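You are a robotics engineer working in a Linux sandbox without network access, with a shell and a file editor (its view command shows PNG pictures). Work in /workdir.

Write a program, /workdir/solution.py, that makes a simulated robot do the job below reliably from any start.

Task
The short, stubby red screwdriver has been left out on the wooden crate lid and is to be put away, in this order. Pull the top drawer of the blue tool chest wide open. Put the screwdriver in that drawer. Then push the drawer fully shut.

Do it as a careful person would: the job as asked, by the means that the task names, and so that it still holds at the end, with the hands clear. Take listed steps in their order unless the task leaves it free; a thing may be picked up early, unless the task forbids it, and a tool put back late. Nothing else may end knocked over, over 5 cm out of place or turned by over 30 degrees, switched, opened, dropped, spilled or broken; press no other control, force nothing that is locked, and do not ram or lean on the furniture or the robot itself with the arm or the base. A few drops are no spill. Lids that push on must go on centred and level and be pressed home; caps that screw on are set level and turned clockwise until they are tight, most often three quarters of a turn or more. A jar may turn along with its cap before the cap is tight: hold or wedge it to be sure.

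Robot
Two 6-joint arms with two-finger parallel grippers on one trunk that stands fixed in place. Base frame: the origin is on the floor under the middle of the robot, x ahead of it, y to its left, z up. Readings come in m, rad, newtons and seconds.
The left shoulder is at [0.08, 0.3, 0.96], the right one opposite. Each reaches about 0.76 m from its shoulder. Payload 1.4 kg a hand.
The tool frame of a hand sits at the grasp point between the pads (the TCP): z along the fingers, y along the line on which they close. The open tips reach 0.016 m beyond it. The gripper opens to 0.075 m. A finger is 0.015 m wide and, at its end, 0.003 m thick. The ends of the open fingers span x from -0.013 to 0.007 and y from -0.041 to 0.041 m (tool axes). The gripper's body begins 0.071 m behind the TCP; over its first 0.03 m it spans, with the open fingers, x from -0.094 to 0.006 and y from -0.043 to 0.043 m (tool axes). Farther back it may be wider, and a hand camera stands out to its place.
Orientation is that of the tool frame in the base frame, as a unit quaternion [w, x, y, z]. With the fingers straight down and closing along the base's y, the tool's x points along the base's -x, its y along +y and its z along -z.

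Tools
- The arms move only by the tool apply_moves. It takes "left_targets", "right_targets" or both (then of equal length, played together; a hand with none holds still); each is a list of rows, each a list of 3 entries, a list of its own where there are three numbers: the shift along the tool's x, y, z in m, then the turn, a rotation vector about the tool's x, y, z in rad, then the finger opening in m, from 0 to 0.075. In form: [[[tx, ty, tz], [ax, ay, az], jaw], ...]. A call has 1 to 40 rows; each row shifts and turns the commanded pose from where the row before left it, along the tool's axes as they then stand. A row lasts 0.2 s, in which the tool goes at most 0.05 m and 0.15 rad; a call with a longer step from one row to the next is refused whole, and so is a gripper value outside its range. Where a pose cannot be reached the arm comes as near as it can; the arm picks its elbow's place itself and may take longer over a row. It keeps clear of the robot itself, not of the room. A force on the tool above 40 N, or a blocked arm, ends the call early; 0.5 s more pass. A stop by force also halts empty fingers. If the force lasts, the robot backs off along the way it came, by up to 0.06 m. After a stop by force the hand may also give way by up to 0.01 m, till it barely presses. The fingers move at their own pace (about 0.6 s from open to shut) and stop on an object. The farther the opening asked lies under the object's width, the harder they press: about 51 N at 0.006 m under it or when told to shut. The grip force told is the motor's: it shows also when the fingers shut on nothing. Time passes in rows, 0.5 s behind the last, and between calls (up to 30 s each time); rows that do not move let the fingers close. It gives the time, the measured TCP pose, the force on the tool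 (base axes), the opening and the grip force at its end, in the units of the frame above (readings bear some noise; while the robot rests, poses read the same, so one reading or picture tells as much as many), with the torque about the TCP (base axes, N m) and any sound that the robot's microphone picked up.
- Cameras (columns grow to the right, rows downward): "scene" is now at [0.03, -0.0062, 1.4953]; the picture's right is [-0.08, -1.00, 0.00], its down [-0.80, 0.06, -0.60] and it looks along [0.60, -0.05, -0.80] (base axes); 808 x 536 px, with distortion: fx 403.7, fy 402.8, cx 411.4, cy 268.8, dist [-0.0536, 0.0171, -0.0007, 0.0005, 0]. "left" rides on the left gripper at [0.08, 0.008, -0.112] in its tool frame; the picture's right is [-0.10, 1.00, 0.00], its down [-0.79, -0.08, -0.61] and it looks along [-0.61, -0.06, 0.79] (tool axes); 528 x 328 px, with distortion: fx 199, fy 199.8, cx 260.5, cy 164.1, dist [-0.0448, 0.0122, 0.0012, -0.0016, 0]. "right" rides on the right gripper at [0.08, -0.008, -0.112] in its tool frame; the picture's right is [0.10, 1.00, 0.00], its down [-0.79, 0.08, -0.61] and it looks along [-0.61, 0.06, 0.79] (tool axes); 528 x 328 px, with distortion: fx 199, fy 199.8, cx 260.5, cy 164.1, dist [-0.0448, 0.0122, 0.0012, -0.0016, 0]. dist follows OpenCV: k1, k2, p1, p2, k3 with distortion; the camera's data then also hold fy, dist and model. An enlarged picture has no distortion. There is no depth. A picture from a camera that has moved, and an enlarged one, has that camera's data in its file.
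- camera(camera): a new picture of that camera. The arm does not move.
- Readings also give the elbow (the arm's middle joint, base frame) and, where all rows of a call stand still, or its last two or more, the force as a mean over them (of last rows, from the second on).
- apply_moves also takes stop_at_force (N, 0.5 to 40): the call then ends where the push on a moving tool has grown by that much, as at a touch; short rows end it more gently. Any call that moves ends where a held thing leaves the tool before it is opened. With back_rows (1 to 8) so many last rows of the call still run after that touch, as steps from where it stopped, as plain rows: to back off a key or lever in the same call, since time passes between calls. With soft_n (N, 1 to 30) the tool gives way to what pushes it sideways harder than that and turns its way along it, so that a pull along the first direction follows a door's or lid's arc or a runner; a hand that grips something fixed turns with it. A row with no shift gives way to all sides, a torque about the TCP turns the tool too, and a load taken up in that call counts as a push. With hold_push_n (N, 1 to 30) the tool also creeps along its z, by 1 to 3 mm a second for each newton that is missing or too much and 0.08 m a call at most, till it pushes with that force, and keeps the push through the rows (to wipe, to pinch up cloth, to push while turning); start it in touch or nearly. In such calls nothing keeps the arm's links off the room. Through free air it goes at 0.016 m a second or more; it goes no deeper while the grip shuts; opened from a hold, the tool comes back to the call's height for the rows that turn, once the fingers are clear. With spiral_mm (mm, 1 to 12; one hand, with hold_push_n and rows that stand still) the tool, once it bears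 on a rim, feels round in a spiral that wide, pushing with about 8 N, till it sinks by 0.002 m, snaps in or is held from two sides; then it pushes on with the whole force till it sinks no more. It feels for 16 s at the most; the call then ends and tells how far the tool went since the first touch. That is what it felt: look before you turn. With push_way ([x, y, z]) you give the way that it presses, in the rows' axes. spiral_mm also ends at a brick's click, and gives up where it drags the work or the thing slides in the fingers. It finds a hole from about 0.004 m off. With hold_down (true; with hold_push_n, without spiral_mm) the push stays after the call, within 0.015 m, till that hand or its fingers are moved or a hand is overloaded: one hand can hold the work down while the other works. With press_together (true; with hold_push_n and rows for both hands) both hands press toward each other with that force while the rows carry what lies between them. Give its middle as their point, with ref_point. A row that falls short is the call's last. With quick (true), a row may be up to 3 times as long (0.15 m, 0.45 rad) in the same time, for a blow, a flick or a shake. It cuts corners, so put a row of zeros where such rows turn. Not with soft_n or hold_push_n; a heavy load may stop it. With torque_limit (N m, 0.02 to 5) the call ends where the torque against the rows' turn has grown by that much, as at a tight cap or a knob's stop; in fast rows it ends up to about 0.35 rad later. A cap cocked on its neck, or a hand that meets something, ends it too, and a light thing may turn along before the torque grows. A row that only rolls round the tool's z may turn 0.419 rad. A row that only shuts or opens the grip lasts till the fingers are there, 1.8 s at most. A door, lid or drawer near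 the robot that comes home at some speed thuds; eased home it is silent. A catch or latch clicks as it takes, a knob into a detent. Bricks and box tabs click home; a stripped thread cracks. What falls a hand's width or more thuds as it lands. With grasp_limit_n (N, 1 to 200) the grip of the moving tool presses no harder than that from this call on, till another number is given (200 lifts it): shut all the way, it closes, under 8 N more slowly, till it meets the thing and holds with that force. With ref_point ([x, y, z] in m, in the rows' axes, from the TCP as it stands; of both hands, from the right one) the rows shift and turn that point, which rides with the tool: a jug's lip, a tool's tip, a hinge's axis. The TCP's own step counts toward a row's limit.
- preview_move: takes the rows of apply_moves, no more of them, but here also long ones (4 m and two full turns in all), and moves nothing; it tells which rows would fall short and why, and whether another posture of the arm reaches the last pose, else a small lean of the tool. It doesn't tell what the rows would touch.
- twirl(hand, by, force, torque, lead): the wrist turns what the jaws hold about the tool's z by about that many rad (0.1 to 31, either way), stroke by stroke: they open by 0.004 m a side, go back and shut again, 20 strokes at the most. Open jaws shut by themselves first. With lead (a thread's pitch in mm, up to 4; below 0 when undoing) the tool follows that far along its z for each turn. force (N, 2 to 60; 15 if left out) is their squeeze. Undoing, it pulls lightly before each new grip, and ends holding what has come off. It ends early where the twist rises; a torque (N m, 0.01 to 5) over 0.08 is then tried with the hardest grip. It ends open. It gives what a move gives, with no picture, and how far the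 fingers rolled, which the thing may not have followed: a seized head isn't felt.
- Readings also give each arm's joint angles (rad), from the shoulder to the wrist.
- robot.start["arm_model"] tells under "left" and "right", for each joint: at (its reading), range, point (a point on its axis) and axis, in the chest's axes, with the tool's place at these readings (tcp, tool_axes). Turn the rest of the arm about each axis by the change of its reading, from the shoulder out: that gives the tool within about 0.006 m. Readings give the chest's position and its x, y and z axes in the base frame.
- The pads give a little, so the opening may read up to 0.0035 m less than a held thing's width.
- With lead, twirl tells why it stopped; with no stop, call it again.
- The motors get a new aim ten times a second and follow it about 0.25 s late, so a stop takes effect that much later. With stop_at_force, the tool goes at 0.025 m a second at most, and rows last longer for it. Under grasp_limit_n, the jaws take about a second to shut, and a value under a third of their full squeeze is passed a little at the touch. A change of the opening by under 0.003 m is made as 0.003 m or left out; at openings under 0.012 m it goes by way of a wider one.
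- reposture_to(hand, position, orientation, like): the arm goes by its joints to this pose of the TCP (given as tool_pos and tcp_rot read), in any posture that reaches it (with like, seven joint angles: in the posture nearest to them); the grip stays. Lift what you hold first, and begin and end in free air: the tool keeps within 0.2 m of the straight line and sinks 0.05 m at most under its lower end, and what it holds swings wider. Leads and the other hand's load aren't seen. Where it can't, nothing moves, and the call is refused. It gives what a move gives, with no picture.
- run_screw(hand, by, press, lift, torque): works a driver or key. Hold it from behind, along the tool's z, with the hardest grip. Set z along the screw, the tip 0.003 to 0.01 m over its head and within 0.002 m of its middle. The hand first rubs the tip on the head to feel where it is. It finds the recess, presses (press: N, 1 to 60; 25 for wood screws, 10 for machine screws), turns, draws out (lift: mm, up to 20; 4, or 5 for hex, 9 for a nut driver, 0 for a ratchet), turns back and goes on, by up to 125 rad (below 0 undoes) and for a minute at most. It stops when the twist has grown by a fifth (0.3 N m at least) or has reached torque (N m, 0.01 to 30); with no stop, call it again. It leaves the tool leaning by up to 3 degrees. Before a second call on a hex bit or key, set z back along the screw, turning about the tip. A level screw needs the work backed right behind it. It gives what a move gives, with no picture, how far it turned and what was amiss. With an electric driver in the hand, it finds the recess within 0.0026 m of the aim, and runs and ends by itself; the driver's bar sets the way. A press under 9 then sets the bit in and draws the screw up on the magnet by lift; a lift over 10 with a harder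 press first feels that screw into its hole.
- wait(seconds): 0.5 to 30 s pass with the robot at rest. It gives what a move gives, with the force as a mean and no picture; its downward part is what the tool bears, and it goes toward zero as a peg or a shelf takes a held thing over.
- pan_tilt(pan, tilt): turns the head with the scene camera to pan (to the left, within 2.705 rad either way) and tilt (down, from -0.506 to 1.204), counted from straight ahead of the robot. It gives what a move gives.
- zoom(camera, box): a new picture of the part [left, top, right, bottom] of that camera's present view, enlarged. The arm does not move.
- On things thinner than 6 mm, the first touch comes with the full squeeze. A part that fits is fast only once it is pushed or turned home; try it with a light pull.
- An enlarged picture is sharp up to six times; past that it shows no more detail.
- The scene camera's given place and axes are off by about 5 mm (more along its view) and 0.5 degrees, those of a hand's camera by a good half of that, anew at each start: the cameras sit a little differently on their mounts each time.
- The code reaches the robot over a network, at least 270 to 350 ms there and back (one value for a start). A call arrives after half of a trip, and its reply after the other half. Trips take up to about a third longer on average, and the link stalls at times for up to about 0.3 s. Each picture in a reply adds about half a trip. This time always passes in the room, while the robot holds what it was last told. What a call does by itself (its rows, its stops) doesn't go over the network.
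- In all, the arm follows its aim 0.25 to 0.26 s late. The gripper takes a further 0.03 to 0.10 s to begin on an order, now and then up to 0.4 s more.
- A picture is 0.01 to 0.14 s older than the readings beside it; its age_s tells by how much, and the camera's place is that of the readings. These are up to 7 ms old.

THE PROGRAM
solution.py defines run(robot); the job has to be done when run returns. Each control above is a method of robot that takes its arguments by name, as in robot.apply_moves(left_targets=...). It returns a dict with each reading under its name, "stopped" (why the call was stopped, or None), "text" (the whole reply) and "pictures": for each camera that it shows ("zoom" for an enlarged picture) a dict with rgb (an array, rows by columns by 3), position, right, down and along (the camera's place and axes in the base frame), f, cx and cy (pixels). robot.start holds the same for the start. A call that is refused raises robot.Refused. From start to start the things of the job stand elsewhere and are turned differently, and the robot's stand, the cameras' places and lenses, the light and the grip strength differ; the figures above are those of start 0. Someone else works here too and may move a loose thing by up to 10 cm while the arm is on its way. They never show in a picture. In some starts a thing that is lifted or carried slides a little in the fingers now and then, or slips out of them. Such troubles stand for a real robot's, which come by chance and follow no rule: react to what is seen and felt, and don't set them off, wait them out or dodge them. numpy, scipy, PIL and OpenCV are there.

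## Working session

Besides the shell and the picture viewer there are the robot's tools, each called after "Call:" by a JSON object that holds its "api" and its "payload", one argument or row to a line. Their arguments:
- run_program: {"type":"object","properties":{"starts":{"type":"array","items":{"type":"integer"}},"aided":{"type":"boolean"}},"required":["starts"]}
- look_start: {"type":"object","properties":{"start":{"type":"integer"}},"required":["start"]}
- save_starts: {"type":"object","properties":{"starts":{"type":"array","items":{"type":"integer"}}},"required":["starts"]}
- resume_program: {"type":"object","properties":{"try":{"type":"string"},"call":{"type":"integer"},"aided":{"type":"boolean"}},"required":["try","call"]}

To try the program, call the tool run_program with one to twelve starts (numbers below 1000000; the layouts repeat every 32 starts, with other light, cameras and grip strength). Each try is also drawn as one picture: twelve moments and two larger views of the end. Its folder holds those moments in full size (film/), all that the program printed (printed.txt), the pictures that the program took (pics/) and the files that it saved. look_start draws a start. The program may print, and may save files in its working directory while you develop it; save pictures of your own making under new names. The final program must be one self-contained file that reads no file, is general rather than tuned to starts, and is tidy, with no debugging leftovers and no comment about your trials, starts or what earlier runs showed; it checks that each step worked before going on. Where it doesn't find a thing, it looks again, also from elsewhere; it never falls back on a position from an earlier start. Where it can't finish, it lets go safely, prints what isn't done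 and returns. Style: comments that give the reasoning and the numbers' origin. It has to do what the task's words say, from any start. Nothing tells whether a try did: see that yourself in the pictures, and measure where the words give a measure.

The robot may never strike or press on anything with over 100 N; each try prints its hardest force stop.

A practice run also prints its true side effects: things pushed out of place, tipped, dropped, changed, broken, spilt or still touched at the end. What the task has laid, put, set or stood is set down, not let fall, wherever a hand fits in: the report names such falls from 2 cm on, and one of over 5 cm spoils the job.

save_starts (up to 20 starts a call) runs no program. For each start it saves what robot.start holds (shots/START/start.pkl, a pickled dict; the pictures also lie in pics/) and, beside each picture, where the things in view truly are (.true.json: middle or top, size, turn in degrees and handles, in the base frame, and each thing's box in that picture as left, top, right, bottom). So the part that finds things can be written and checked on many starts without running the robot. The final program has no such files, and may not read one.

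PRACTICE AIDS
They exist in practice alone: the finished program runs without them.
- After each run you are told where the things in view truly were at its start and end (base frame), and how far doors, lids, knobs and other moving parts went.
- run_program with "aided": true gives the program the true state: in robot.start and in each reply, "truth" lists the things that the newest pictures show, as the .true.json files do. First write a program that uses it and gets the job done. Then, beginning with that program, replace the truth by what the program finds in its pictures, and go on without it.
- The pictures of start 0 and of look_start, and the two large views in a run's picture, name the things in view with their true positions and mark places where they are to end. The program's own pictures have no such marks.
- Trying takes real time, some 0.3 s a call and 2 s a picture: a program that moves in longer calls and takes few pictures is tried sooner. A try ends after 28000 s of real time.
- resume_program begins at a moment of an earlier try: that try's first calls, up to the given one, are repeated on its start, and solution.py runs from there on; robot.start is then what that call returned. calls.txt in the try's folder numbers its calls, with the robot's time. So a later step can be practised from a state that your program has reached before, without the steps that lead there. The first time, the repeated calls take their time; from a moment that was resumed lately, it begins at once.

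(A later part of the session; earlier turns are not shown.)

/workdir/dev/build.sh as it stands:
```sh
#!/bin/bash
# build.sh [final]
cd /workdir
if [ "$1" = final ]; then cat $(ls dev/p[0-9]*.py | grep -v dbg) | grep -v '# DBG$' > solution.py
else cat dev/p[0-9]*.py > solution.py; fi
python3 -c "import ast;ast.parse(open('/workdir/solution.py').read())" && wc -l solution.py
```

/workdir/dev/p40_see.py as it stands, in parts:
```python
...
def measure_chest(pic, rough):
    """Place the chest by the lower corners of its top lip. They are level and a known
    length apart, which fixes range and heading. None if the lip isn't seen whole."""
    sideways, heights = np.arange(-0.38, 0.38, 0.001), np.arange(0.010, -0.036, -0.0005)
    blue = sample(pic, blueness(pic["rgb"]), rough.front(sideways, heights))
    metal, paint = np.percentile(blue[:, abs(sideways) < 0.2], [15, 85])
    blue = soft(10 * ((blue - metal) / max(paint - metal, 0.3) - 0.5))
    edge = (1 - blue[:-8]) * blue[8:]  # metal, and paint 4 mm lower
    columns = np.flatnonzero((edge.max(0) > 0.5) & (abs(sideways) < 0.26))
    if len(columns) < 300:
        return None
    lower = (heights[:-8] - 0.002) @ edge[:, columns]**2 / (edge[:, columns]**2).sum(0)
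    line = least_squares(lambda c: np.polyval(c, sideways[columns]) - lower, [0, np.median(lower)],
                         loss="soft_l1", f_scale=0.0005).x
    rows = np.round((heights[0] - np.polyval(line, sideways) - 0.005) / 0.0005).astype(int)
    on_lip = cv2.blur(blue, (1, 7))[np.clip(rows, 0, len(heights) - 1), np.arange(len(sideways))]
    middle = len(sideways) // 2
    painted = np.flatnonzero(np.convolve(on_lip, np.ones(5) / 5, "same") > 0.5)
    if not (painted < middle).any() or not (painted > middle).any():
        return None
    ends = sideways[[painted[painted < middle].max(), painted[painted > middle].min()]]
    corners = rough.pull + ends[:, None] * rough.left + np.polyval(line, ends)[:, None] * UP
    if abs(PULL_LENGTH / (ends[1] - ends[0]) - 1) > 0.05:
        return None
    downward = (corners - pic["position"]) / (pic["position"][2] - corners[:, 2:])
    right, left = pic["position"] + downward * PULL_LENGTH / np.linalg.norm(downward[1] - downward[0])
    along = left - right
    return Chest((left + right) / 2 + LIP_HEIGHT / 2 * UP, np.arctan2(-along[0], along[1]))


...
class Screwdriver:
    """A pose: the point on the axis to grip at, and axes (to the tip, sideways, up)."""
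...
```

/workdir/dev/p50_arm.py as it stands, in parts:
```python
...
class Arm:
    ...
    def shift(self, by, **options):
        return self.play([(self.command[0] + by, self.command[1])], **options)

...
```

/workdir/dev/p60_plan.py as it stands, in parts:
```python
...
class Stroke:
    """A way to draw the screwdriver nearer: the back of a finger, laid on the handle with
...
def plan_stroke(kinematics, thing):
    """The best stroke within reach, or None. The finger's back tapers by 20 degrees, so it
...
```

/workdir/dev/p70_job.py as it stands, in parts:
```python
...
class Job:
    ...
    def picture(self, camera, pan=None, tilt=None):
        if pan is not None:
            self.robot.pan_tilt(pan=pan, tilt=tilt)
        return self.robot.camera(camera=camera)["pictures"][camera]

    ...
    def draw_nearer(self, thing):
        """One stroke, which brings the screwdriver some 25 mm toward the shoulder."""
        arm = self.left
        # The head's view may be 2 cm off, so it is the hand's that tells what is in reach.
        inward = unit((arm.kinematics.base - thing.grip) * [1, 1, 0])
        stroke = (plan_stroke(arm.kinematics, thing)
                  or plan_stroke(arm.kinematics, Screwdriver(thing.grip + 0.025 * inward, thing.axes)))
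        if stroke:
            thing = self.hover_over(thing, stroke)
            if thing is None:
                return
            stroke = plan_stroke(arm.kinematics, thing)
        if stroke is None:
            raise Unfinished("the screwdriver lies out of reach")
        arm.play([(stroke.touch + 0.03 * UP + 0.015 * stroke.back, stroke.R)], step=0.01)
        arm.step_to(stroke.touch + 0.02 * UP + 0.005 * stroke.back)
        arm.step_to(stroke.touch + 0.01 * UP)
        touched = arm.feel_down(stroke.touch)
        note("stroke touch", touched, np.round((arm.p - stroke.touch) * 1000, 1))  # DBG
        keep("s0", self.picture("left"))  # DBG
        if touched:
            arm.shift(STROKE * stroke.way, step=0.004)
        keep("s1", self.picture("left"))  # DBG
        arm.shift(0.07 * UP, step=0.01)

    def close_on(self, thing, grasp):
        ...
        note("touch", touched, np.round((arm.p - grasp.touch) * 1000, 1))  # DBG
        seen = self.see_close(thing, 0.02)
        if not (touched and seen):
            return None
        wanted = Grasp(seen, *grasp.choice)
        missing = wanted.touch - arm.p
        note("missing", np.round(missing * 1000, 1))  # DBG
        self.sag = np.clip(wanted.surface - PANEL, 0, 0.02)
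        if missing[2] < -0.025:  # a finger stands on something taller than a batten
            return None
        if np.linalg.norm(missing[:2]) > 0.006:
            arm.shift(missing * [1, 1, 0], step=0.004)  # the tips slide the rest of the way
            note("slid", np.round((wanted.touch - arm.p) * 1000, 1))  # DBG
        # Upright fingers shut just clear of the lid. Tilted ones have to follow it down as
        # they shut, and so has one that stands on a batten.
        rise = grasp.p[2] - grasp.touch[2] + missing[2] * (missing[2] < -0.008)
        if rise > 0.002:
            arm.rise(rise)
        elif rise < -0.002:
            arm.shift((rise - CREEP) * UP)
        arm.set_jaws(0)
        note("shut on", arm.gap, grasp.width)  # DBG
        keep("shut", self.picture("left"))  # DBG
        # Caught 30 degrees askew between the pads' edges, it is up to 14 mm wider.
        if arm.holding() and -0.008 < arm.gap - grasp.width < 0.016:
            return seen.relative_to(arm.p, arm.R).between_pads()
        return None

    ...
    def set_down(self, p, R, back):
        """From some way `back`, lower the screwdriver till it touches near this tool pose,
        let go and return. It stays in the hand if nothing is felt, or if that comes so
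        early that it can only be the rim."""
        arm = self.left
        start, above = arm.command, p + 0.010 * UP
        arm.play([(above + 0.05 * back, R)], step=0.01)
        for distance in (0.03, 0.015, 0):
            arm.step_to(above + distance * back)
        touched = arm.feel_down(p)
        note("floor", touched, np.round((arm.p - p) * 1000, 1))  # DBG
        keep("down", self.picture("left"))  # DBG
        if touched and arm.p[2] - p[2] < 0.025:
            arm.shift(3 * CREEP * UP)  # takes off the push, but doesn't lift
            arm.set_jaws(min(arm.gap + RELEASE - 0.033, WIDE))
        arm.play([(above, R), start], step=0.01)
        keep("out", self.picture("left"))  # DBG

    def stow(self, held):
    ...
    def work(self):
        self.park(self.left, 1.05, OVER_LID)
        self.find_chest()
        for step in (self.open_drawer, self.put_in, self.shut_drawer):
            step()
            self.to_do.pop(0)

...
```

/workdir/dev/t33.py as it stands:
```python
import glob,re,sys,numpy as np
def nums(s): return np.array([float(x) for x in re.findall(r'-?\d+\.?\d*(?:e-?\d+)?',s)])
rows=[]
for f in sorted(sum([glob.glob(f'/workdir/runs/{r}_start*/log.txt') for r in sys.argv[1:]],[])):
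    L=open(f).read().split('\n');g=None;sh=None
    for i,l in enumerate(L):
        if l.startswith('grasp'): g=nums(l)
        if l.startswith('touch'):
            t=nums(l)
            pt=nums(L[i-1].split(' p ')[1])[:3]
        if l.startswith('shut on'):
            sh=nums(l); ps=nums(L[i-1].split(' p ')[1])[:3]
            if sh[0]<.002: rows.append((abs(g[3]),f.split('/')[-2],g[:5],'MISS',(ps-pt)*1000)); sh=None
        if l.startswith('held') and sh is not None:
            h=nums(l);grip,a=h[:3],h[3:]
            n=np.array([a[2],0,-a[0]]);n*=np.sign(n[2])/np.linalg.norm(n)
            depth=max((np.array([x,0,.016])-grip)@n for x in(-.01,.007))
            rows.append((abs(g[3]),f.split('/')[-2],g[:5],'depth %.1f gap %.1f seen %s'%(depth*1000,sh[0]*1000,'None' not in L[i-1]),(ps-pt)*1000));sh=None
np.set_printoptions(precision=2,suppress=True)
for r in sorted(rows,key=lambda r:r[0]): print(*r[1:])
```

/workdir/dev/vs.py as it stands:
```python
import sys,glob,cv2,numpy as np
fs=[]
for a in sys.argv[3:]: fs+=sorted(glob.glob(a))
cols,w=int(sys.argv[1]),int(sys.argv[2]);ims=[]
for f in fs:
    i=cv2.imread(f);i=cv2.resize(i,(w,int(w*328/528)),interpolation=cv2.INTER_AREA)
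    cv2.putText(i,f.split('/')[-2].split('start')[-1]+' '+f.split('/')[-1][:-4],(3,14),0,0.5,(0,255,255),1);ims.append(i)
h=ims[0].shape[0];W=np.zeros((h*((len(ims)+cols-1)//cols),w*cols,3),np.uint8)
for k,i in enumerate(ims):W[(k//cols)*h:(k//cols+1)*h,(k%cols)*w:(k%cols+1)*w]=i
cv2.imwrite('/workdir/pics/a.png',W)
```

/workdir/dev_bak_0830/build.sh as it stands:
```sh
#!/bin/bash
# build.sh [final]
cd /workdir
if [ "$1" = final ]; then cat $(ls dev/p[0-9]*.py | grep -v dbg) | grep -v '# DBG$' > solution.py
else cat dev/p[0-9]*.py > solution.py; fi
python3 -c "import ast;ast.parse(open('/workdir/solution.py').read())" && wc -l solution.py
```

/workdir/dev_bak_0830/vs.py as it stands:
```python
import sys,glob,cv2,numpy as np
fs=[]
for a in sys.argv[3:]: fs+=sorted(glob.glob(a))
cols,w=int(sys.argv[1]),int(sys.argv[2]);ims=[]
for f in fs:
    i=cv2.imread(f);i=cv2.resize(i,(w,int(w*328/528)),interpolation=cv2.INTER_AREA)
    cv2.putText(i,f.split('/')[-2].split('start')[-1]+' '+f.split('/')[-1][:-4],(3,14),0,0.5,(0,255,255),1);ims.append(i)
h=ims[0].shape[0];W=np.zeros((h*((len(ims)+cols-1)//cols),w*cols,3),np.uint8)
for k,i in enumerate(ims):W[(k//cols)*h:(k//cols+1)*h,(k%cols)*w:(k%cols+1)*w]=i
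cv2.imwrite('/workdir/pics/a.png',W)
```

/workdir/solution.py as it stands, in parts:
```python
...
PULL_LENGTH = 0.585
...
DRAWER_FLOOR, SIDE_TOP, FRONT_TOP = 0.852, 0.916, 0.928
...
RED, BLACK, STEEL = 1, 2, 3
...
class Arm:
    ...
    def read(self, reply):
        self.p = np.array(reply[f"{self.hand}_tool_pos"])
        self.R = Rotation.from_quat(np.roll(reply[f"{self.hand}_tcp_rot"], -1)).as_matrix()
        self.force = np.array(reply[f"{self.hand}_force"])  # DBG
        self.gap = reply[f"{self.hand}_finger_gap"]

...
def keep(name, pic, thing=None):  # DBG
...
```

```bash
cd /workdir; python3 dev/t33.py 018; grep -E "^found|^missing|^stroke t" runs/018_start{13,14,27,17,0,6}/log.txt | sed 's/runs.018_//; s/.log.txt//' | cut -c1-100;  python3 dev/vs.py 3 470 'runs/018_start*/v*_shut.png'
```

```text
018_start13 [ 0.  0. 35.  0.  0.] depth 0.0 gap 34.4 seen True [ 2.3 -4.1 -1.1]
018_start14 [ 0.  0. 10. -5.  0.] depth -9.0 gap 31.6 seen True [ 0.9 -0.9 -2.6]
018_start0 [ 0.  0. -5. 10.  0.] depth 11.5 gap 33.6 seen True [ 0.6  0.7 -1. ]
018_start17 [180.    15.    45.    10.     0.05] depth 7.7 gap 5.1 seen False [ 0.8 -0.7 -2.4]
018_start27 [  0.   0.   0. -15.   0.] depth 14.4 gap 33.6 seen True [-7.3 -1.3 -2.9]
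018_start6 [  0.   0.   0. -15.   0.] depth 4.6 gap 34.6 seen True [-2.8 -1.7 -2.1]
start13:found scene [0.678  0.3126 0.8165] 8.3594 r 0.6184
start13:stroke touch True [ 9.3  1.  -5.5]
start13:found scene [0.6788 0.3163 0.8165] -0.3581 r 0.6192
start13:found scene [0.6788 0.3163 0.8165] -0.5611 r 0.6192
start13:missing [  2.1   2.3 -18.5]
start14:found scene [0.6515 0.3884 0.8165] 102.0050 r 0.5982
start14:stroke touch True [ 8.4  1.1 -2.5]
start14:found scene [0.6279 0.3866 0.8165] 95.3455 r 0.5745
start14:stroke touch True [ 6.5  1.8 -0.1]
start14:found scene [0.6024 0.3847 0.8165] 89.5436 r 0.5490
start14:stroke touch True [ 8.9  1.7 -4.7]
start14:found scene [0.588  0.3877 0.8165] 90.3613 r 0.5353
start14:stroke touch True [ 8.8  0.8 -1.1]
start14:found scene [0.585  0.3862 0.8165] 87.6841 r 0.5321
start14:found scene [0.5849 0.3863 0.8165] 88.6156 r 0.5320
start14:missing [  2.8   2.4 -24.7]
start27:found scene [0.6966 0.3922 0.8165] 81.2626 r 0.6433
start27:stroke touch True [ 5.1  1.  -8.2]
start27:found scene [0.6743 0.3965 0.8165] 82.7029 r 0.6219
start27:stroke touch True [  9.2   1.4 -10.2]
start27:found scene [0.6421 0.3995 0.8165] 80.0416 r 0.5906
start27:stroke touch True [ 9.3  1.4 -9.1]
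start27:found scene [0.6189 0.4038 0.8165] 81.9388 r 0.5686
start27:stroke touch True [ 11.3   1.6 -11.7]
start27:found scene [0.5876 0.4067 0.8165] 80.8141 r 0.5383
start27:stroke touch True [ 11.3   1.5 -11.4]
start27:found scene [0.5972 0.4135 0.8165] 89.4947 r 0.5491
start27:found scene [0.5972 0.4134 0.8165] 89.5137 r 0.5492
start27:missing [-7.5 -3.9  2.2]
start17:found scene [0.6712 0.3788 0.8165] 170.3883 r 0.6161
start17:stroke touch True [6.6 1.2 1.8]
start17:found scene [0.6728 0.3768 0.8165] 153.9509 r 0.6174
start17:found scene [0.673  0.3766 0.8165] 153.3737 r 0.6176
start17:found scene [0.7313 0.3824 0.8165] 142.7645 r 0.6761
start17:missing [ 3.5 -3.1 -2.9]
start0:found scene [0.6711 0.4023 0.8165] -82.5270 r 0.6198
start0:stroke touch True [ 6.9 -0.1 -5.1]
start0:found scene [0.6426 0.3978 0.8165] -86.7233 r 0.5910
start0:stroke touch True [ 8.  -0.2 -3.7]
start0:found scene [0.6109 0.3936 0.8165] -80.8806 r 0.5590
start0:stroke touch True [11.7  0.2 -5.3]
start0:found scene [0.5928 0.3909 0.8165] -89.1244 r 0.5407
start0:stroke touch True [11.  -1.3 -4.8]
start0:found scene [0.6274 0.3758 0.8165] -109.8368 r 0.5726
start0:found scene [0.6274 0.3757 0.8165] -110.0804 r 0.5726
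start0:missing [-0.9  1.7 -1.1]
start6:found scene [0.6212 0.4098 0.8165] 95.1241 r 0.5716
start6:stroke touch True [  9.1   1.3 -10.2]
start6:found scene [0.5987 0.4102 0.8165] 91.3962 r 0.5496
start6:stroke touch True [11.8 -0.2 -9.9]
start6:found scene [0.5851 0.4031 0.8165] 86.4365 r 0.5349
start6:stroke touch True [  9.9   0.4 -12.4]
start6:found scene [0.5988 0.4052 0.8165] 88.5856 r 0.5488
start6:found scene [0.5986 0.4052 0.8165] 88.9177 r 0.5485
start6:missing [-2.4 -5.6 -5.8]
```

View /workdir/pics/a.png

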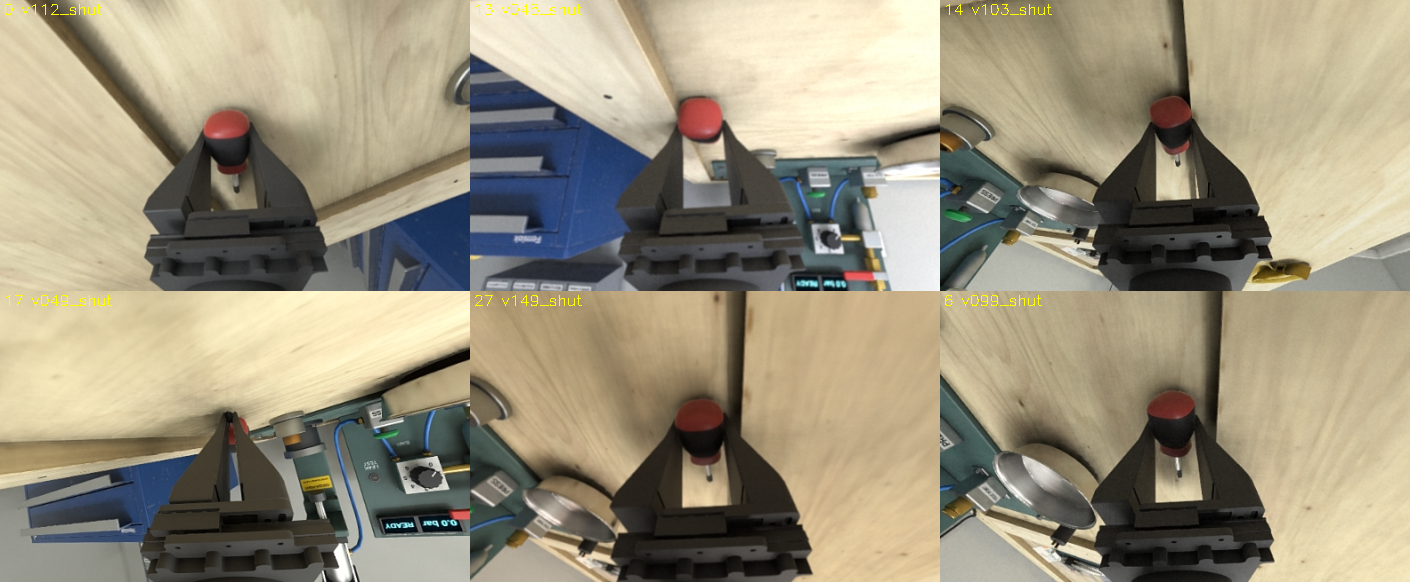

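```bash
cd /workdir; python3 - <<'EOF'
p=open('dev/p70_job.py').read()
p=p.replace("missing[2] < -0.025:","missing[2] < -0.03:")
open('dev/p70_job.py','w').write(p)
open('dev/p00_head.py','w').write('''"""Put the stubby screwdriver away in the top drawer of the tool chest.

The head camera finds the chest by its bright pulls. The right hand pinches the top pull,
draws the drawer to its stop and keeps hold of it. The left hand takes the screwdriver
from the crate lid, lays it in the drawer and withdraws; the right hand then pushes the
drawer home and lets go.

The arms are soft and their readings are some millimetres off. So every pose is first
found in a picture, and the last centimetre is felt for. Each step is checked by the
fingers' gap, by the way travelled or by a picture, and is repeated if it didn't work.
Lengths are in m and angles in rad, in the base frame, unless a comment says otherwise.
"""

from contextlib import suppress
from itertools import product

import cv2
import numpy as np
from scipy.optimize import least_squares, minimize
from scipy.spatial.transform import Rotation

''')
EOF
dev/build.sh final; awk 'length>100{print FILENAME":"FNR": "length": "$0}' solution.py; python3 -m pyflakes solution.py 2>&1 | head; python3 - <<'EOF'
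import re,collections
s=open('/workdir/solution.py').read()
names=set(re.findall(r'def (\w+)',s))|set(re.findall(r'\b([A-Z_]{3,})\b',s))|set(re.findall(r'self\.(\w+)',s))
for n in sorted(names):
    if len(re.findall(r'\b'+n+r'\b',s))<2: print('unused',n)
EOF
grep -n -i -E "trial|earlier|start [0-9]|run [0-9]|debug|test" solution.py
```

```text
1137 solution.py
solution.py:231: 101:     matrix = np.array([[pic["f"], 0, pic["cx"]], [0, pic.get("fy", pic["f"]), pic["cy"]], [0, 0, 1]])
solution.py:346: 102:     right, left = pic["position"] + downward * PULL_LENGTH / np.linalg.norm(downward[1] - downward[0])
solution.py:414: 116:                       BLACK: shown * ((1.3 * dark - 0.7) * (1 - gloom) + 0.3 * gloom * np.minimum(2 * dark - 1, 0)),
solution.py:534: 101:                 rows.append([(R.T @ (goal - p) / count).tolist(), (spin / count).tolist(), self.jaw])
solution.py:631: 105:         options.append((pitch + 0.4 * heading + 0.6 * abs(aside + 0.05) + 7 * max(0, 0.08 - room), p, R))
solution.py:722: 102:     for pitch, beyond in ((40, 12), (35, 12), (30, 12), (25, 12), (25, 6), (20, 6), (20, 0), (15, 0)):
solution.py:767: 102:             clear = min(clear, np.maximum(z - FRONT_TOP, x).min(), np.maximum(z - SIDE_TOP, -y).min())
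solution.py:962: 103:                   or plan_stroke(arm.kinematics, Screwdriver(thing.grip + 0.025 * inward, thing.axes)))
python3.13: No module named pyflakes
unused CC_STAT_AREA
unused INTER_LINEAR
unused run
553:        self.play([self.command] * 4)  # they take 0.6 s and may start 0.5 s late
```

```bash
cd /workdir; python3 - <<'EOF'
def sub(f,a,b):
    p=open('dev/'+f).read(); assert p.count(a)==1,(f,a,p.count(a)); open('dev/'+f,'w').write(p.replace(a,b))
sub('p30_cam.py','''    matrix = np.array([[pic["f"], 0, pic["cx"]], [0, pic.get("fy", pic["f"]), pic["cy"]], [0, 0, 1]])
''','''    fy = pic.get("fy", pic["f"])
    matrix = np.array([[pic["f"], 0, pic["cx"]], [0, fy, pic["cy"]], [0, 0, 1]])
''')
sub('p40_see.py','''    downward = (corners - pic["position"]) / (pic["position"][2] - corners[:, 2:])
    right, left = pic["position"] + downward * PULL_LENGTH / np.linalg.norm(downward[1] - downward[0])
''','''    sights = (corners - pic["position"]) / (pic["position"][2] - corners[:, 2:])
    right, left = pic["position"] + sights * PULL_LENGTH / np.linalg.norm(sights[1] - sights[0])
''')
sub('p40_see.py','''                      BLACK: shown * ((1.3 * dark - 0.7) * (1 - gloom) + 0.3 * gloom * np.minimum(2 * dark - 1, 0)),
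''','''                      BLACK: shown * ((1.3 * dark - 0.7) * (1 - gloom)
                                      + 0.3 * np.minimum(2 * dark - 1, 0) * gloom),
''')
sub('p50_arm.py','''                rows.append([(R.T @ (goal - p) / count).tolist(), (spin / count).tolist(), self.jaw])
''','''                shift = R.T @ (goal - p) / count
                rows.append([shift.tolist(), (spin / count).tolist(), self.jaw])
''')
sub('p60_plan.py','''        options.append((pitch + 0.4 * heading + 0.6 * abs(aside + 0.05) + 7 * max(0, 0.08 - room), p, R))
''','''        cost = pitch + 0.4 * heading + 0.6 * abs(aside + 0.05) + 7 * max(0, 0.08 - room)
        options.append((cost, p, R))
''')
sub('p60_plan.py','''    for pitch, beyond in ((40, 12), (35, 12), (30, 12), (25, 12), (25, 6), (20, 6), (20, 0), (15, 0)):
        stroke = Stroke(thing, kinematics.base, np.radians(pitch), beyond / 1000)
''','''    for beyond, pitch in ((0.012, 40), (0.012, 35), (0.012, 30), (0.012, 25), (0.006, 25),
                          (0.006, 20), (0, 20), (0, 15)):
        stroke = Stroke(thing, kinematics.base, np.radians(pitch), beyond)
''')
sub('p60_plan.py','''            clear = min(clear, np.maximum(z - FRONT_TOP, x).min(), np.maximum(z - SIDE_TOP, -y).min())
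''','''            clear = min(clear, np.maximum(z - FRONT_TOP, x).min(),
                        np.maximum(z - SIDE_TOP, -y).min())
''')
sub('p70_job.py','''        stroke = (plan_stroke(arm.kinematics, thing)
                  or plan_stroke(arm.kinematics, Screwdriver(thing.grip + 0.025 * inward, thing.axes)))
''','''        nearer = Screwdriver(thing.grip + 0.025 * inward, thing.axes)
        stroke = plan_stroke(arm.kinematics, thing) or plan_stroke(arm.kinematics, nearer)
''')
sub('p70_job.py','''        keep("s0", self.picture("left"))  # DBG
''','')
sub('p70_job.py','''        keep("s1", self.picture("left"))  # DBG
''','')
sub('p70_job.py','''        keep("shut", self.picture("left"))  # DBG
''','')
sub('p70_job.py','''        keep("down", self.picture("left"))  # DBG
''','')
sub('p70_job.py','''        keep("out", self.picture("left"))  # DBG
''','')
EOF
dev/build.sh final; awk 'length>100{print FILENAME":"FNR": "length": "$0}' solution.py; dev/build.sh
```

```text
1143 solution.py
1182 solution.py
```

Call:
{"api": "run_program", "payload": {
  "starts": [29,30,31,32,36,38,44,48,53,58,45,41]
}}

```text
start 29: the program ran to its end; ended at 154 s after 92 calls; force stops 0; side effects: none; picture: runs/019_start29/film.png
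truly, at the start (base frame, m): top tool chest drawer middle [0.961, -0.26, 0.872], slid to 0.0 (shut 0.0, open 0.375); stubby screwdriver middle [0.71, 0.355, 0.816], turned 38.0 degrees
truly, at the end (base frame, m): top tool chest drawer middle [0.961, -0.26, 0.872], slid to 0.0 (shut 0.0, open 0.375); stubby screwdriver middle [0.947, -0.152, 0.868], turned -87.0 degrees; steel parts dish middle [0.78, 0.547, 0.821], turned -90.0 degrees
truly, parts that move: top tool chest drawer slides from 0 (shut) to 375 (open) mm: 0 at the start, 0 to 375 on the way, 0 at the end; second tool chest drawer slides from 0 (shut) to 375 (open) mm: 0 at the start, 0 to 0 on the way, 0 at the end; third tool chest drawer slides from 0 (shut) to 375 (open) mm: 0 at the start, 0 to 0 on the way, 0 at the end; fourth tool chest drawer slides from 0 (shut) to 375 (open) mm: 0 at the start, 0 to 0 on the way, 0 at the end; bronze bush slides from 0 (shut) to 12 (open) mm: 0 at the start, 0 to 0 on the way, 0 at the end; press ram slides from 0 (shut) to 60 (open) mm: -0 at the start, -0 to -0 on the way, -0 at the end; press button slides from 0 (shut) to 6 (open) mm: -0 at the start, -0 to -0 on the way, -0 at the end
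The screwdriver is in the top drawer, and the drawer is shut.

start 30: the program ran to its end; ended at 160 s after 89 calls; force stops 0; side effects: none; picture: runs/019_start30/film.png
truly, at the start (base frame, m): top tool chest drawer middle [0.961, -0.26, 0.872], slid to 0.0 (shut 0.0, open 0.375); stubby screwdriver middle [0.66, 0.356, 0.816], turned -150.0 degrees; adjustable spanner middle [0.64, 0.671, 0.808], turned -65.0 degrees
truly, at the end (base frame, m): top tool chest drawer middle [0.961, -0.26, 0.872], slid to 0.0001 (shut 0.0, open 0.375); stubby screwdriver middle [0.995, -0.018, 0.869], turned 89.0 degrees; adjustable spanner middle [0.64, 0.671, 0.808], turned -65.0 degrees; steel parts dish middle [0.78, 0.541, 0.821], turned -90.0 degrees
truly, parts that move: top tool chest drawer slides from 0 (shut) to 375 (open) mm: 0 at the start, 0 to 375 on the way, 0.1 at the end; second tool chest drawer slides from 0 (shut) to 375 (open) mm: 0 at the start, 0 to 0 on the way, 0 at the end; third tool chest drawer slides from 0 (shut) to 375 (open) mm: 0 at the start, 0 to 0 on the way, 0 at the end; fourth tool chest drawer slides from 0 (shut) to 375 (open) mm: 0 at the start, 0 to 0 on the way, 0 at the end; bronze bush slides from 0 (shut) to 12 (open) mm: 0 at the start, 0 to 0 on the way, 0 at the end; press button slides from 0 (shut) to 6 (open) mm: -0 at the start, -0 to -0 on the way, -0 at the end; press ram slides from 0 (shut) to 60 (open) mm: -0 at the start, -0 to -0 on the way, -0 at the end
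The screwdriver is in the top drawer, and the drawer is shut.

start 31: the program ran to its end; ended at 153 s after 87 calls; force stops 0; side effects: none; picture: runs/019_start31/film.png
truly, at the start (base frame, m): top tool chest drawer middle [0.911, -0.26, 0.872], slid to 0.0 (shut 0.0, open 0.375); stubby screwdriver middle [0.625, 0.343, 0.816], turned 82.0 degrees; bronze bush middle [0.8, 0.4, 0.832], slid to 0.0 (shut 0.0, open 0.012); rod gland middle [0.8, 0.4, 0.815], turned -90.0 degrees; nut driver middle [0.835, -0.262, 0.975], turned -91.0 degrees
truly, at the end (base frame, m): top tool chest drawer middle [0.911, -0.26, 0.872], slid to 0.0001 (shut 0.0, open 0.375); stubby screwdriver middle [0.921, -0.058, 0.869], turned -87.0 degrees; nut driver middle [0.835, -0.262, 0.975], turned -91.0 degrees; steel parts dish middle [0.768, 0.58, 0.821], turned -90.0 degrees
truly, parts that move: top tool chest drawer slides from 0 (shut) to 375 (open) mm: 0 at the start, 0 to 375 on the way, 0.1 at the end; bronze bush slides from 0 (shut) to 12 (open) mm: 0 at the start, 0 to 0 on the way, 0 at the end; second tool chest drawer slides from 0 (shut) to 375 (open) mm: 0 at the start, 0 to 0 on the way, 0 at the end; third tool chest drawer slides from 0 (shut) to 375 (open) mm: 0 at the start, 0 to 0 on the way, 0 at the end; fourth tool chest drawer slides from 0 (shut) to 375 (open) mm: 0 at the start, 0 to 0 on the way, 0 at the end; press ram slides from 0 (shut) to 60 (open) mm: -0 at the start, -0 to -0 on the way, -0 at the end; press button slides from 0 (shut) to 6 (open) mm: -0 at the start, -0 to -0 on the way, -0 at the end
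The screwdriver is in the top drawer, and the drawer is shut.

start 32: the program ran to its end; ended at 287 s after 164 calls; force stops 2, the hardest at 46 N; side effects: none; picture: runs/019_start32/film.png
truly, at the start (base frame, m): top tool chest drawer middle [0.961, -0.36, 0.872], slid to 0.0 (shut 0.0, open 0.375); stubby screwdriver middle [0.67, 0.364, 0.816], turned -82.0 degrees; adjustable spanner middle [0.64, 0.639, 0.808], turned -65.0 degrees; steel parts dish middle [0.78, 0.509, 0.821], turned -90.0 degrees
truly, at the end (base frame, m): top tool chest drawer middle [0.961, -0.36, 0.872], slid to 0.0001 (shut 0.0, open 0.375); stubby screwdriver middle [0.918, -0.217, 0.866], turned -152.0 degrees; adjustable spanner middle [0.64, 0.639, 0.808], turned -65.0 degrees; steel parts dish middle [0.78, 0.509, 0.821], turned -90.0 degrees
truly, parts that move: top tool chest drawer slides from 0 (shut) to 375 (open) mm: 0 at the start, 0 to 375 on the way, 0.1 at the end; second tool chest drawer slides from 0 (shut) to 375 (open) mm: 0 at the start, 0 to 0 on the way, 0 at the end; third tool chest drawer slides from 0 (shut) to 375 (open) mm: 0 at the start, 0 to 0 on the way, 0 at the end; fourth tool chest drawer slides from 0 (shut) to 375 (open) mm: 0 at the start, 0 to 0 on the way, 0 at the end; bronze bush slides from 0 (shut) to 12 (open) mm: 0 at the start, 0 to 0 on the way, 0 at the end; press button slides from 0 (shut) to 6 (open) mm: -0 at the start, -0 to -0 on the way, -0 at the end; press ram slides from 0 (shut) to 60 (open) mm: -0 at the start, -0 to -0 on the way, -0 at the end
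The screwdriver is in the top drawer, and the drawer is shut.

start 36: the program ran to its end; ended at 160 s after 88 calls; force stops 0; side effects: none; picture: runs/019_start36/film.png
truly, at the start (base frame, m): top tool chest drawer middle [0.961, -0.36, 0.872], slid to 0.0 (shut 0.0, open 0.375); stubby screwdriver middle [0.699, 0.373, 0.816], turned -106.0 degrees; adjustable spanner middle [0.64, 0.65, 0.808], turned -65.0 degrees; steel parts dish middle [0.78, 0.52, 0.821], turned -90.0 degrees
truly, at the end (base frame, m): top tool chest drawer middle [0.961, -0.36, 0.872], slid to 0.0002 (shut 0.0, open 0.375); stubby screwdriver middle [0.969, -0.13, 0.869], turned -101.0 degrees; adjustable spanner middle [0.64, 0.65, 0.808], turned -65.0 degrees; steel parts dish middle [0.78, 0.52, 0.821], turned -90.0 degrees
truly, parts that move: top tool chest drawer slides from 0 (shut) to 375 (open) mm: 0 at the start, 0 to 375 on the way, 0.2 at the end; second tool chest drawer slides from 0 (shut) to 375 (open) mm: 0 at the start, 0 to 0 on the way, 0 at the end; third tool chest drawer slides from 0 (shut) to 375 (open) mm: 0 at the start, 0 to 0 on the way, 0 at the end; fourth tool chest drawer slides from 0 (shut) to 375 (open) mm: 0 at the start, 0 to 0 on the way, 0 at the end; bronze bush slides from 0 (shut) to 12 (open) mm: 0 at the start, 0 to 0 on the way, 0 at the end; press button slides from 0 (shut) to 6 (open) mm: -0 at the start, -0 to -0 on the way, -0 at the end; press ram slides from 0 (shut) to 60 (open) mm: -0 at the start, -0 to -0 on the way, -0 at the end; pressure knob turns from 0 (shut) to 270 (open) degrees: 0 at the start, 0 to 0 on the way, 0 at the end
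The screwdriver is in the top drawer, and the drawer is shut.

start 38: the program ran to its end; ended at 168 s after 91 calls; force stops 1, the hardest at 40 N; side effects: none; picture: runs/019_start38/film.png
truly, at the start (base frame, m): top tool chest drawer middle [0.961, -0.36, 0.872], slid to 0.0 (shut 0.0, open 0.375); stubby screwdriver middle [0.624, 0.438, 0.816], turned 97.0 degrees; adjustable spanner middle [0.64, 0.647, 0.808], turned -65.0 degrees; steel parts dish middle [0.78, 0.517, 0.821], turned -90.0 degrees
truly, at the end (base frame, m): top tool chest drawer middle [0.961, -0.36, 0.872], slid to 0.0003 (shut 0.0, open 0.375); stubby screwdriver middle [0.988, -0.165, 0.868], turned -144.0 degrees; adjustable spanner middle [0.64, 0.647, 0.808], turned -65.0 degrees; steel parts dish middle [0.78, 0.517, 0.821], turned -90.0 degrees
truly, parts that move: top tool chest drawer slides from 0 (shut) to 375 (open) mm: 0 at the start, 0 to 375 on the way, 0.3 at the end; second tool chest drawer slides from 0 (shut) to 375 (open) mm: 0 at the start, 0 to 0 on the way, 0 at the end; third tool chest drawer slides from 0 (shut) to 375 (open) mm: 0 at the start, 0 to 0 on the way, 0 at the end; fourth tool chest drawer slides from 0 (shut) to 375 (open) mm: 0 at the start, 0 to 0 on the way, 0 at the end; bronze bush slides from 0 (shut) to 12 (open) mm: 0 at the start, 0 to 0 on the way, 0 at the end; press button slides from 0 (shut) to 6 (open) mm: -0 at the start, -0 to -0 on the way, -0 at the end; press ram slides from 0 (shut) to 60 (open) mm: -0 at the start, -0 to -0 on the way, -0 at the end
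The screwdriver is in the top drawer, and the drawer is shut.

start 44: the program ran to its end; ended at 163 s after 89 calls; force stops 0; side effects: none; picture: runs/019_start44/film.png
truly, at the start (base frame, m): top tool chest drawer middle [0.961, -0.36, 0.872], slid to 0.0 (shut 0.0, open 0.375); stubby screwdriver middle [0.662, 0.379, 0.816], turned 71.0 degrees; adjustable spanner middle [0.683, 0.61, 0.808], turned -65.0 degrees
truly, at the end (base frame, m): top tool chest drawer middle [0.961, -0.36, 0.872], slid to 0.0001 (shut 0.0, open 0.375); stubby screwdriver middle [1.001, -0.116, 0.869], turned -68.0 degrees; adjustable spanner middle [0.683, 0.61, 0.808], turned -65.0 degrees
truly, parts that move: top tool chest drawer slides from 0 (shut) to 375 (open) mm: 0 at the start, 0 to 375 on the way, 0.1 at the end; second tool chest drawer slides from 0 (shut) to 375 (open) mm: 0 at the start, 0 to 0 on the way, 0 at the end; third tool chest drawer slides from 0 (shut) to 375 (open) mm: 0 at the start, 0 to 0 on the way, 0 at the end; fourth tool chest drawer slides from 0 (shut) to 375 (open) mm: 0 at the start, 0 to 0 on the way, 0 at the end; bronze bush slides from 0 (shut) to 12 (open) mm: 0 at the start, 0 to 0 on the way, 0 at the end; press button slides from 0 (shut) to 6 (open) mm: -0 at the start, -0 to -0 on the way, -0 at the end; press ram slides from 0 (shut) to 60 (open) mm: -0 at the start, -0 to -0 on the way, -0 at the end
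The screwdriver is in the top drawer, and the drawer is shut.

start 48: the program ran to its end; ended at 149 s after 87 calls; force stops 0; side effects: none; picture: runs/019_start48/film.png
truly, at the start (base frame, m): top tool chest drawer middle [0.961, -0.36, 0.872], slid to 0.0 (shut 0.0, open 0.375); stubby screwdriver middle [0.747, 0.319, 0.816], turned -162.0 degrees; adjustable spanner middle [0.685, 0.61, 0.808], turned -65.0 degrees
truly, at the end (base frame, m): top tool chest drawer middle [0.961, -0.36, 0.872], slid to 0.0002 (shut 0.0, open 0.375); stubby screwdriver middle [0.976, -0.102, 0.868], turned 120.0 degrees; adjustable spanner middle [0.685, 0.61, 0.808], turned -65.0 degrees
truly, parts that move: top tool chest drawer slides from 0 (shut) to 375 (open) mm: 0 at the start, 0 to 375 on the way, 0.2 at the end; second tool chest drawer slides from 0 (shut) to 375 (open) mm: 0 at the start, 0 to 0 on the way, 0 at the end; third tool chest drawer slides from 0 (shut) to 375 (open) mm: 0 at the start, 0 to 0 on the way, 0 at the end; fourth tool chest drawer slides from 0 (shut) to 375 (open) mm: 0 at the start, 0 to 0 on the way, 0 at the end; bronze bush slides from 0 (shut) to 12 (open) mm: 0 at the start, 0 to 0 on the way, 0 at the end; press button slides from 0 (shut) to 6 (open) mm: -0 at the start, -0 to -0 on the way, -0 at the end; press ram slides from 0 (shut) to 60 (open) mm: -0 at the start, -0 to -0 on the way, -0 at the end
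The screwdriver is in the top drawer, and the drawer is shut.

start 53: the program ran to its end; ended at 151 s after 85 calls; force stops 0; side effects: none; picture: runs/019_start53/film.png
truly, at the start (base frame, m): top tool chest drawer middle [0.961, -0.21, 0.872], slid to 0.0 (shut 0.0, open 0.375); stubby screwdriver middle [0.688, 0.38, 0.816], turned -38.0 degrees
truly, at the end (base frame, m): top tool chest drawer middle [0.961, -0.21, 0.872], slid to 0.0001 (shut 0.0, open 0.375); stubby screwdriver middle [1.056, -0.059, 0.869], turned 43.0 degrees
truly, parts that move: top tool chest drawer slides from 0 (shut) to 375 (open) mm: 0 at the start, 0 to 375 on the way, 0.1 at the end; second tool chest drawer slides from 0 (shut) to 375 (open) mm: 0 at the start, 0 to 0 on the way, 0 at the end; third tool chest drawer slides from 0 (shut) to 375 (open) mm: 0 at the start, 0 to 0 on the way, 0 at the end; fourth tool chest drawer slides from 0 (shut) to 375 (open) mm: 0 at the start, 0 to 0 on the way, 0 at the end; bronze bush slides from 0 (shut) to 12 (open) mm: 0 at the start, 0 to 0 on the way, 0 at the end; press ram slides from 0 (shut) to 60 (open) mm: -0 at the start, -0 to -0 on the way, -0 at the end; press button slides from 0 (shut) to 6 (open) mm: -0 at the start, -0 to -0 on the way, -0 at the end
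The screwdriver is in the top drawer, and the drawer is shut.

start 58: the program ran to its end; ended at 143 s after 80 calls; force stops 0; side effects: none; picture: runs/019_start58/film.png
truly, at the start (base frame, m): top tool chest drawer middle [0.911, -0.26, 0.872], slid to 0.0 (shut 0.0, open 0.375); bronze bush middle [0.8, 0.4, 0.832], slid to 0.0 (shut 0.0, open 0.012); rod gland middle [0.8, 0.4, 0.815], turned -90.0 degrees; nut driver middle [0.835, -0.262, 0.975], turned -91.0 degrees
truly, at the end (base frame, m): top tool chest drawer middle [0.911, -0.26, 0.872], slid to -0.0 (shut 0.0, open 0.375); stubby screwdriver middle [0.919, -0.122, 0.869], turned 83.0 degrees; top tool chest drawer inside top [1.001, -0.26, 0.852], turned -90.0 degrees; adjustable spanner middle [0.643, 0.71, 0.808], turned -65.0 degrees; nut driver middle [0.835, -0.262, 0.975], turned -91.0 degrees
truly, parts that move: top tool chest drawer slides from 0 (shut) to 375 (open) mm: 0 at the start, 0 to 375 on the way, -0 at the end; bronze bush slides from 0 (shut) to 12 (open) mm: 0 at the start, 0 to 0 on the way, 0 at the end; second tool chest drawer slides from 0 (shut) to 375 (open) mm: 0 at the start, 0 to 0 on the way, 0 at the end; third tool chest drawer slides from 0 (shut) to 375 (open) mm: 0 at the start, 0 to 0 on the way, 0 at the end; fourth tool chest drawer slides from 0 (shut) to 375 (open) mm: 0 at the start, 0 to 0 on the way, 0 at the end; press button slides from 0 (shut) to 6 (open) mm: -0 at the start, -0 to -0 on the way, -0 at the end; press ram slides from 0 (shut) to 60 (open) mm: -0 at the start, -0 to -0 on the way, -0 at the end; pressure knob turns from 0 (shut) to 270 (open) degrees: 0 at the start, 0 to 0 on the way, 0 at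 the end
The screwdriver is in the top drawer, and the drawer is shut.

start 45: the program ran to its end; ended at 183 s after 109 calls; force stops 0; side effects: none; picture: runs/019_start45/film.png
truly, at the start (base frame, m): top tool chest drawer middle [0.961, -0.26, 0.872], slid to 0.0 (shut 0.0, open 0.375); stubby screwdriver middle [0.7, 0.32, 0.816], turned 8.0 degrees
truly, at the end (base frame, m): top tool chest drawer middle [0.961, -0.26, 0.872], slid to 0.0002 (shut 0.0, open 0.375); stubby screwdriver middle [0.974, -0.167, 0.869], turned -69.0 degrees; adjustable spanner middle [0.64, 0.75, 0.808], turned -65.0 degrees
truly, parts that move: top tool chest drawer slides from 0 (shut) to 375 (open) mm: 0 at the start, 0 to 375 on the way, 0.2 at the end; second tool chest drawer slides from 0 (shut) to 375 (open) mm: 0 at the start, 0 to 0 on the way, 0 at the end; third tool chest drawer slides from 0 (shut) to 375 (open) mm: 0 at the start, 0 to 0 on the way, 0 at the end; fourth tool chest drawer slides from 0 (shut) to 375 (open) mm: 0 at the start, 0 to 0 on the way, 0 at the end; bronze bush slides from 0 (shut) to 12 (open) mm: 0 at the start, 0 to 0 on the way, 0 at the end; press ram slides from 0 (shut) to 60 (open) mm: -0 at the start, -0 to -0 on the way, -0 at the end; press button slides from 0 (shut) to 6 (open) mm: -0 at the start, -0 to -0 on the way, -0 at the end
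The screwdriver is in the top drawer, and the drawer is shut.

start 41: the program ran to its end; ended at 181 s after 101 calls; force stops 0; side effects: none; picture: runs/019_start41/film.png
truly, at the start (base frame, m): top tool chest drawer middle [0.961, -0.21, 0.872], slid to 0.0 (shut 0.0, open 0.375)
truly, at the end (base frame, m): top tool chest drawer middle [0.961, -0.21, 0.872], slid to 0.0001 (shut 0.0, open 0.375); stubby screwdriver middle [0.971, 0.037, 0.868], turned 94.0 degrees
truly, parts that move: top tool chest drawer slides from 0 (shut) to 375 (open) mm: 0 at the start, 0 to 375 on the way, 0.1 at the end; second tool chest drawer slides from 0 (shut) to 375 (open) mm: 0 at the start, 0 to 0 on the way, 0 at the end; third tool chest drawer slides from 0 (shut) to 375 (open) mm: 0 at the start, 0 to 0 on the way, 0 at the end; fourth tool chest drawer slides from 0 (shut) to 375 (open) mm: 0 at the start, 0 to 0 on the way, 0 at the end; bronze bush slides from 0 (shut) to 12 (open) mm: 0 at the start, 0 to 0 on the way, 0 at the end; press button slides from 0 (shut) to 6 (open) mm: -0 at the start, -0 to -0 on the way, -0 at the end; press ram slides from 0 (shut) to 60 (open) mm: -0 at the start, -0 to -0 on the way, -0 at the end
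The screwdriver is in the top drawer, and the drawer is shut.
```

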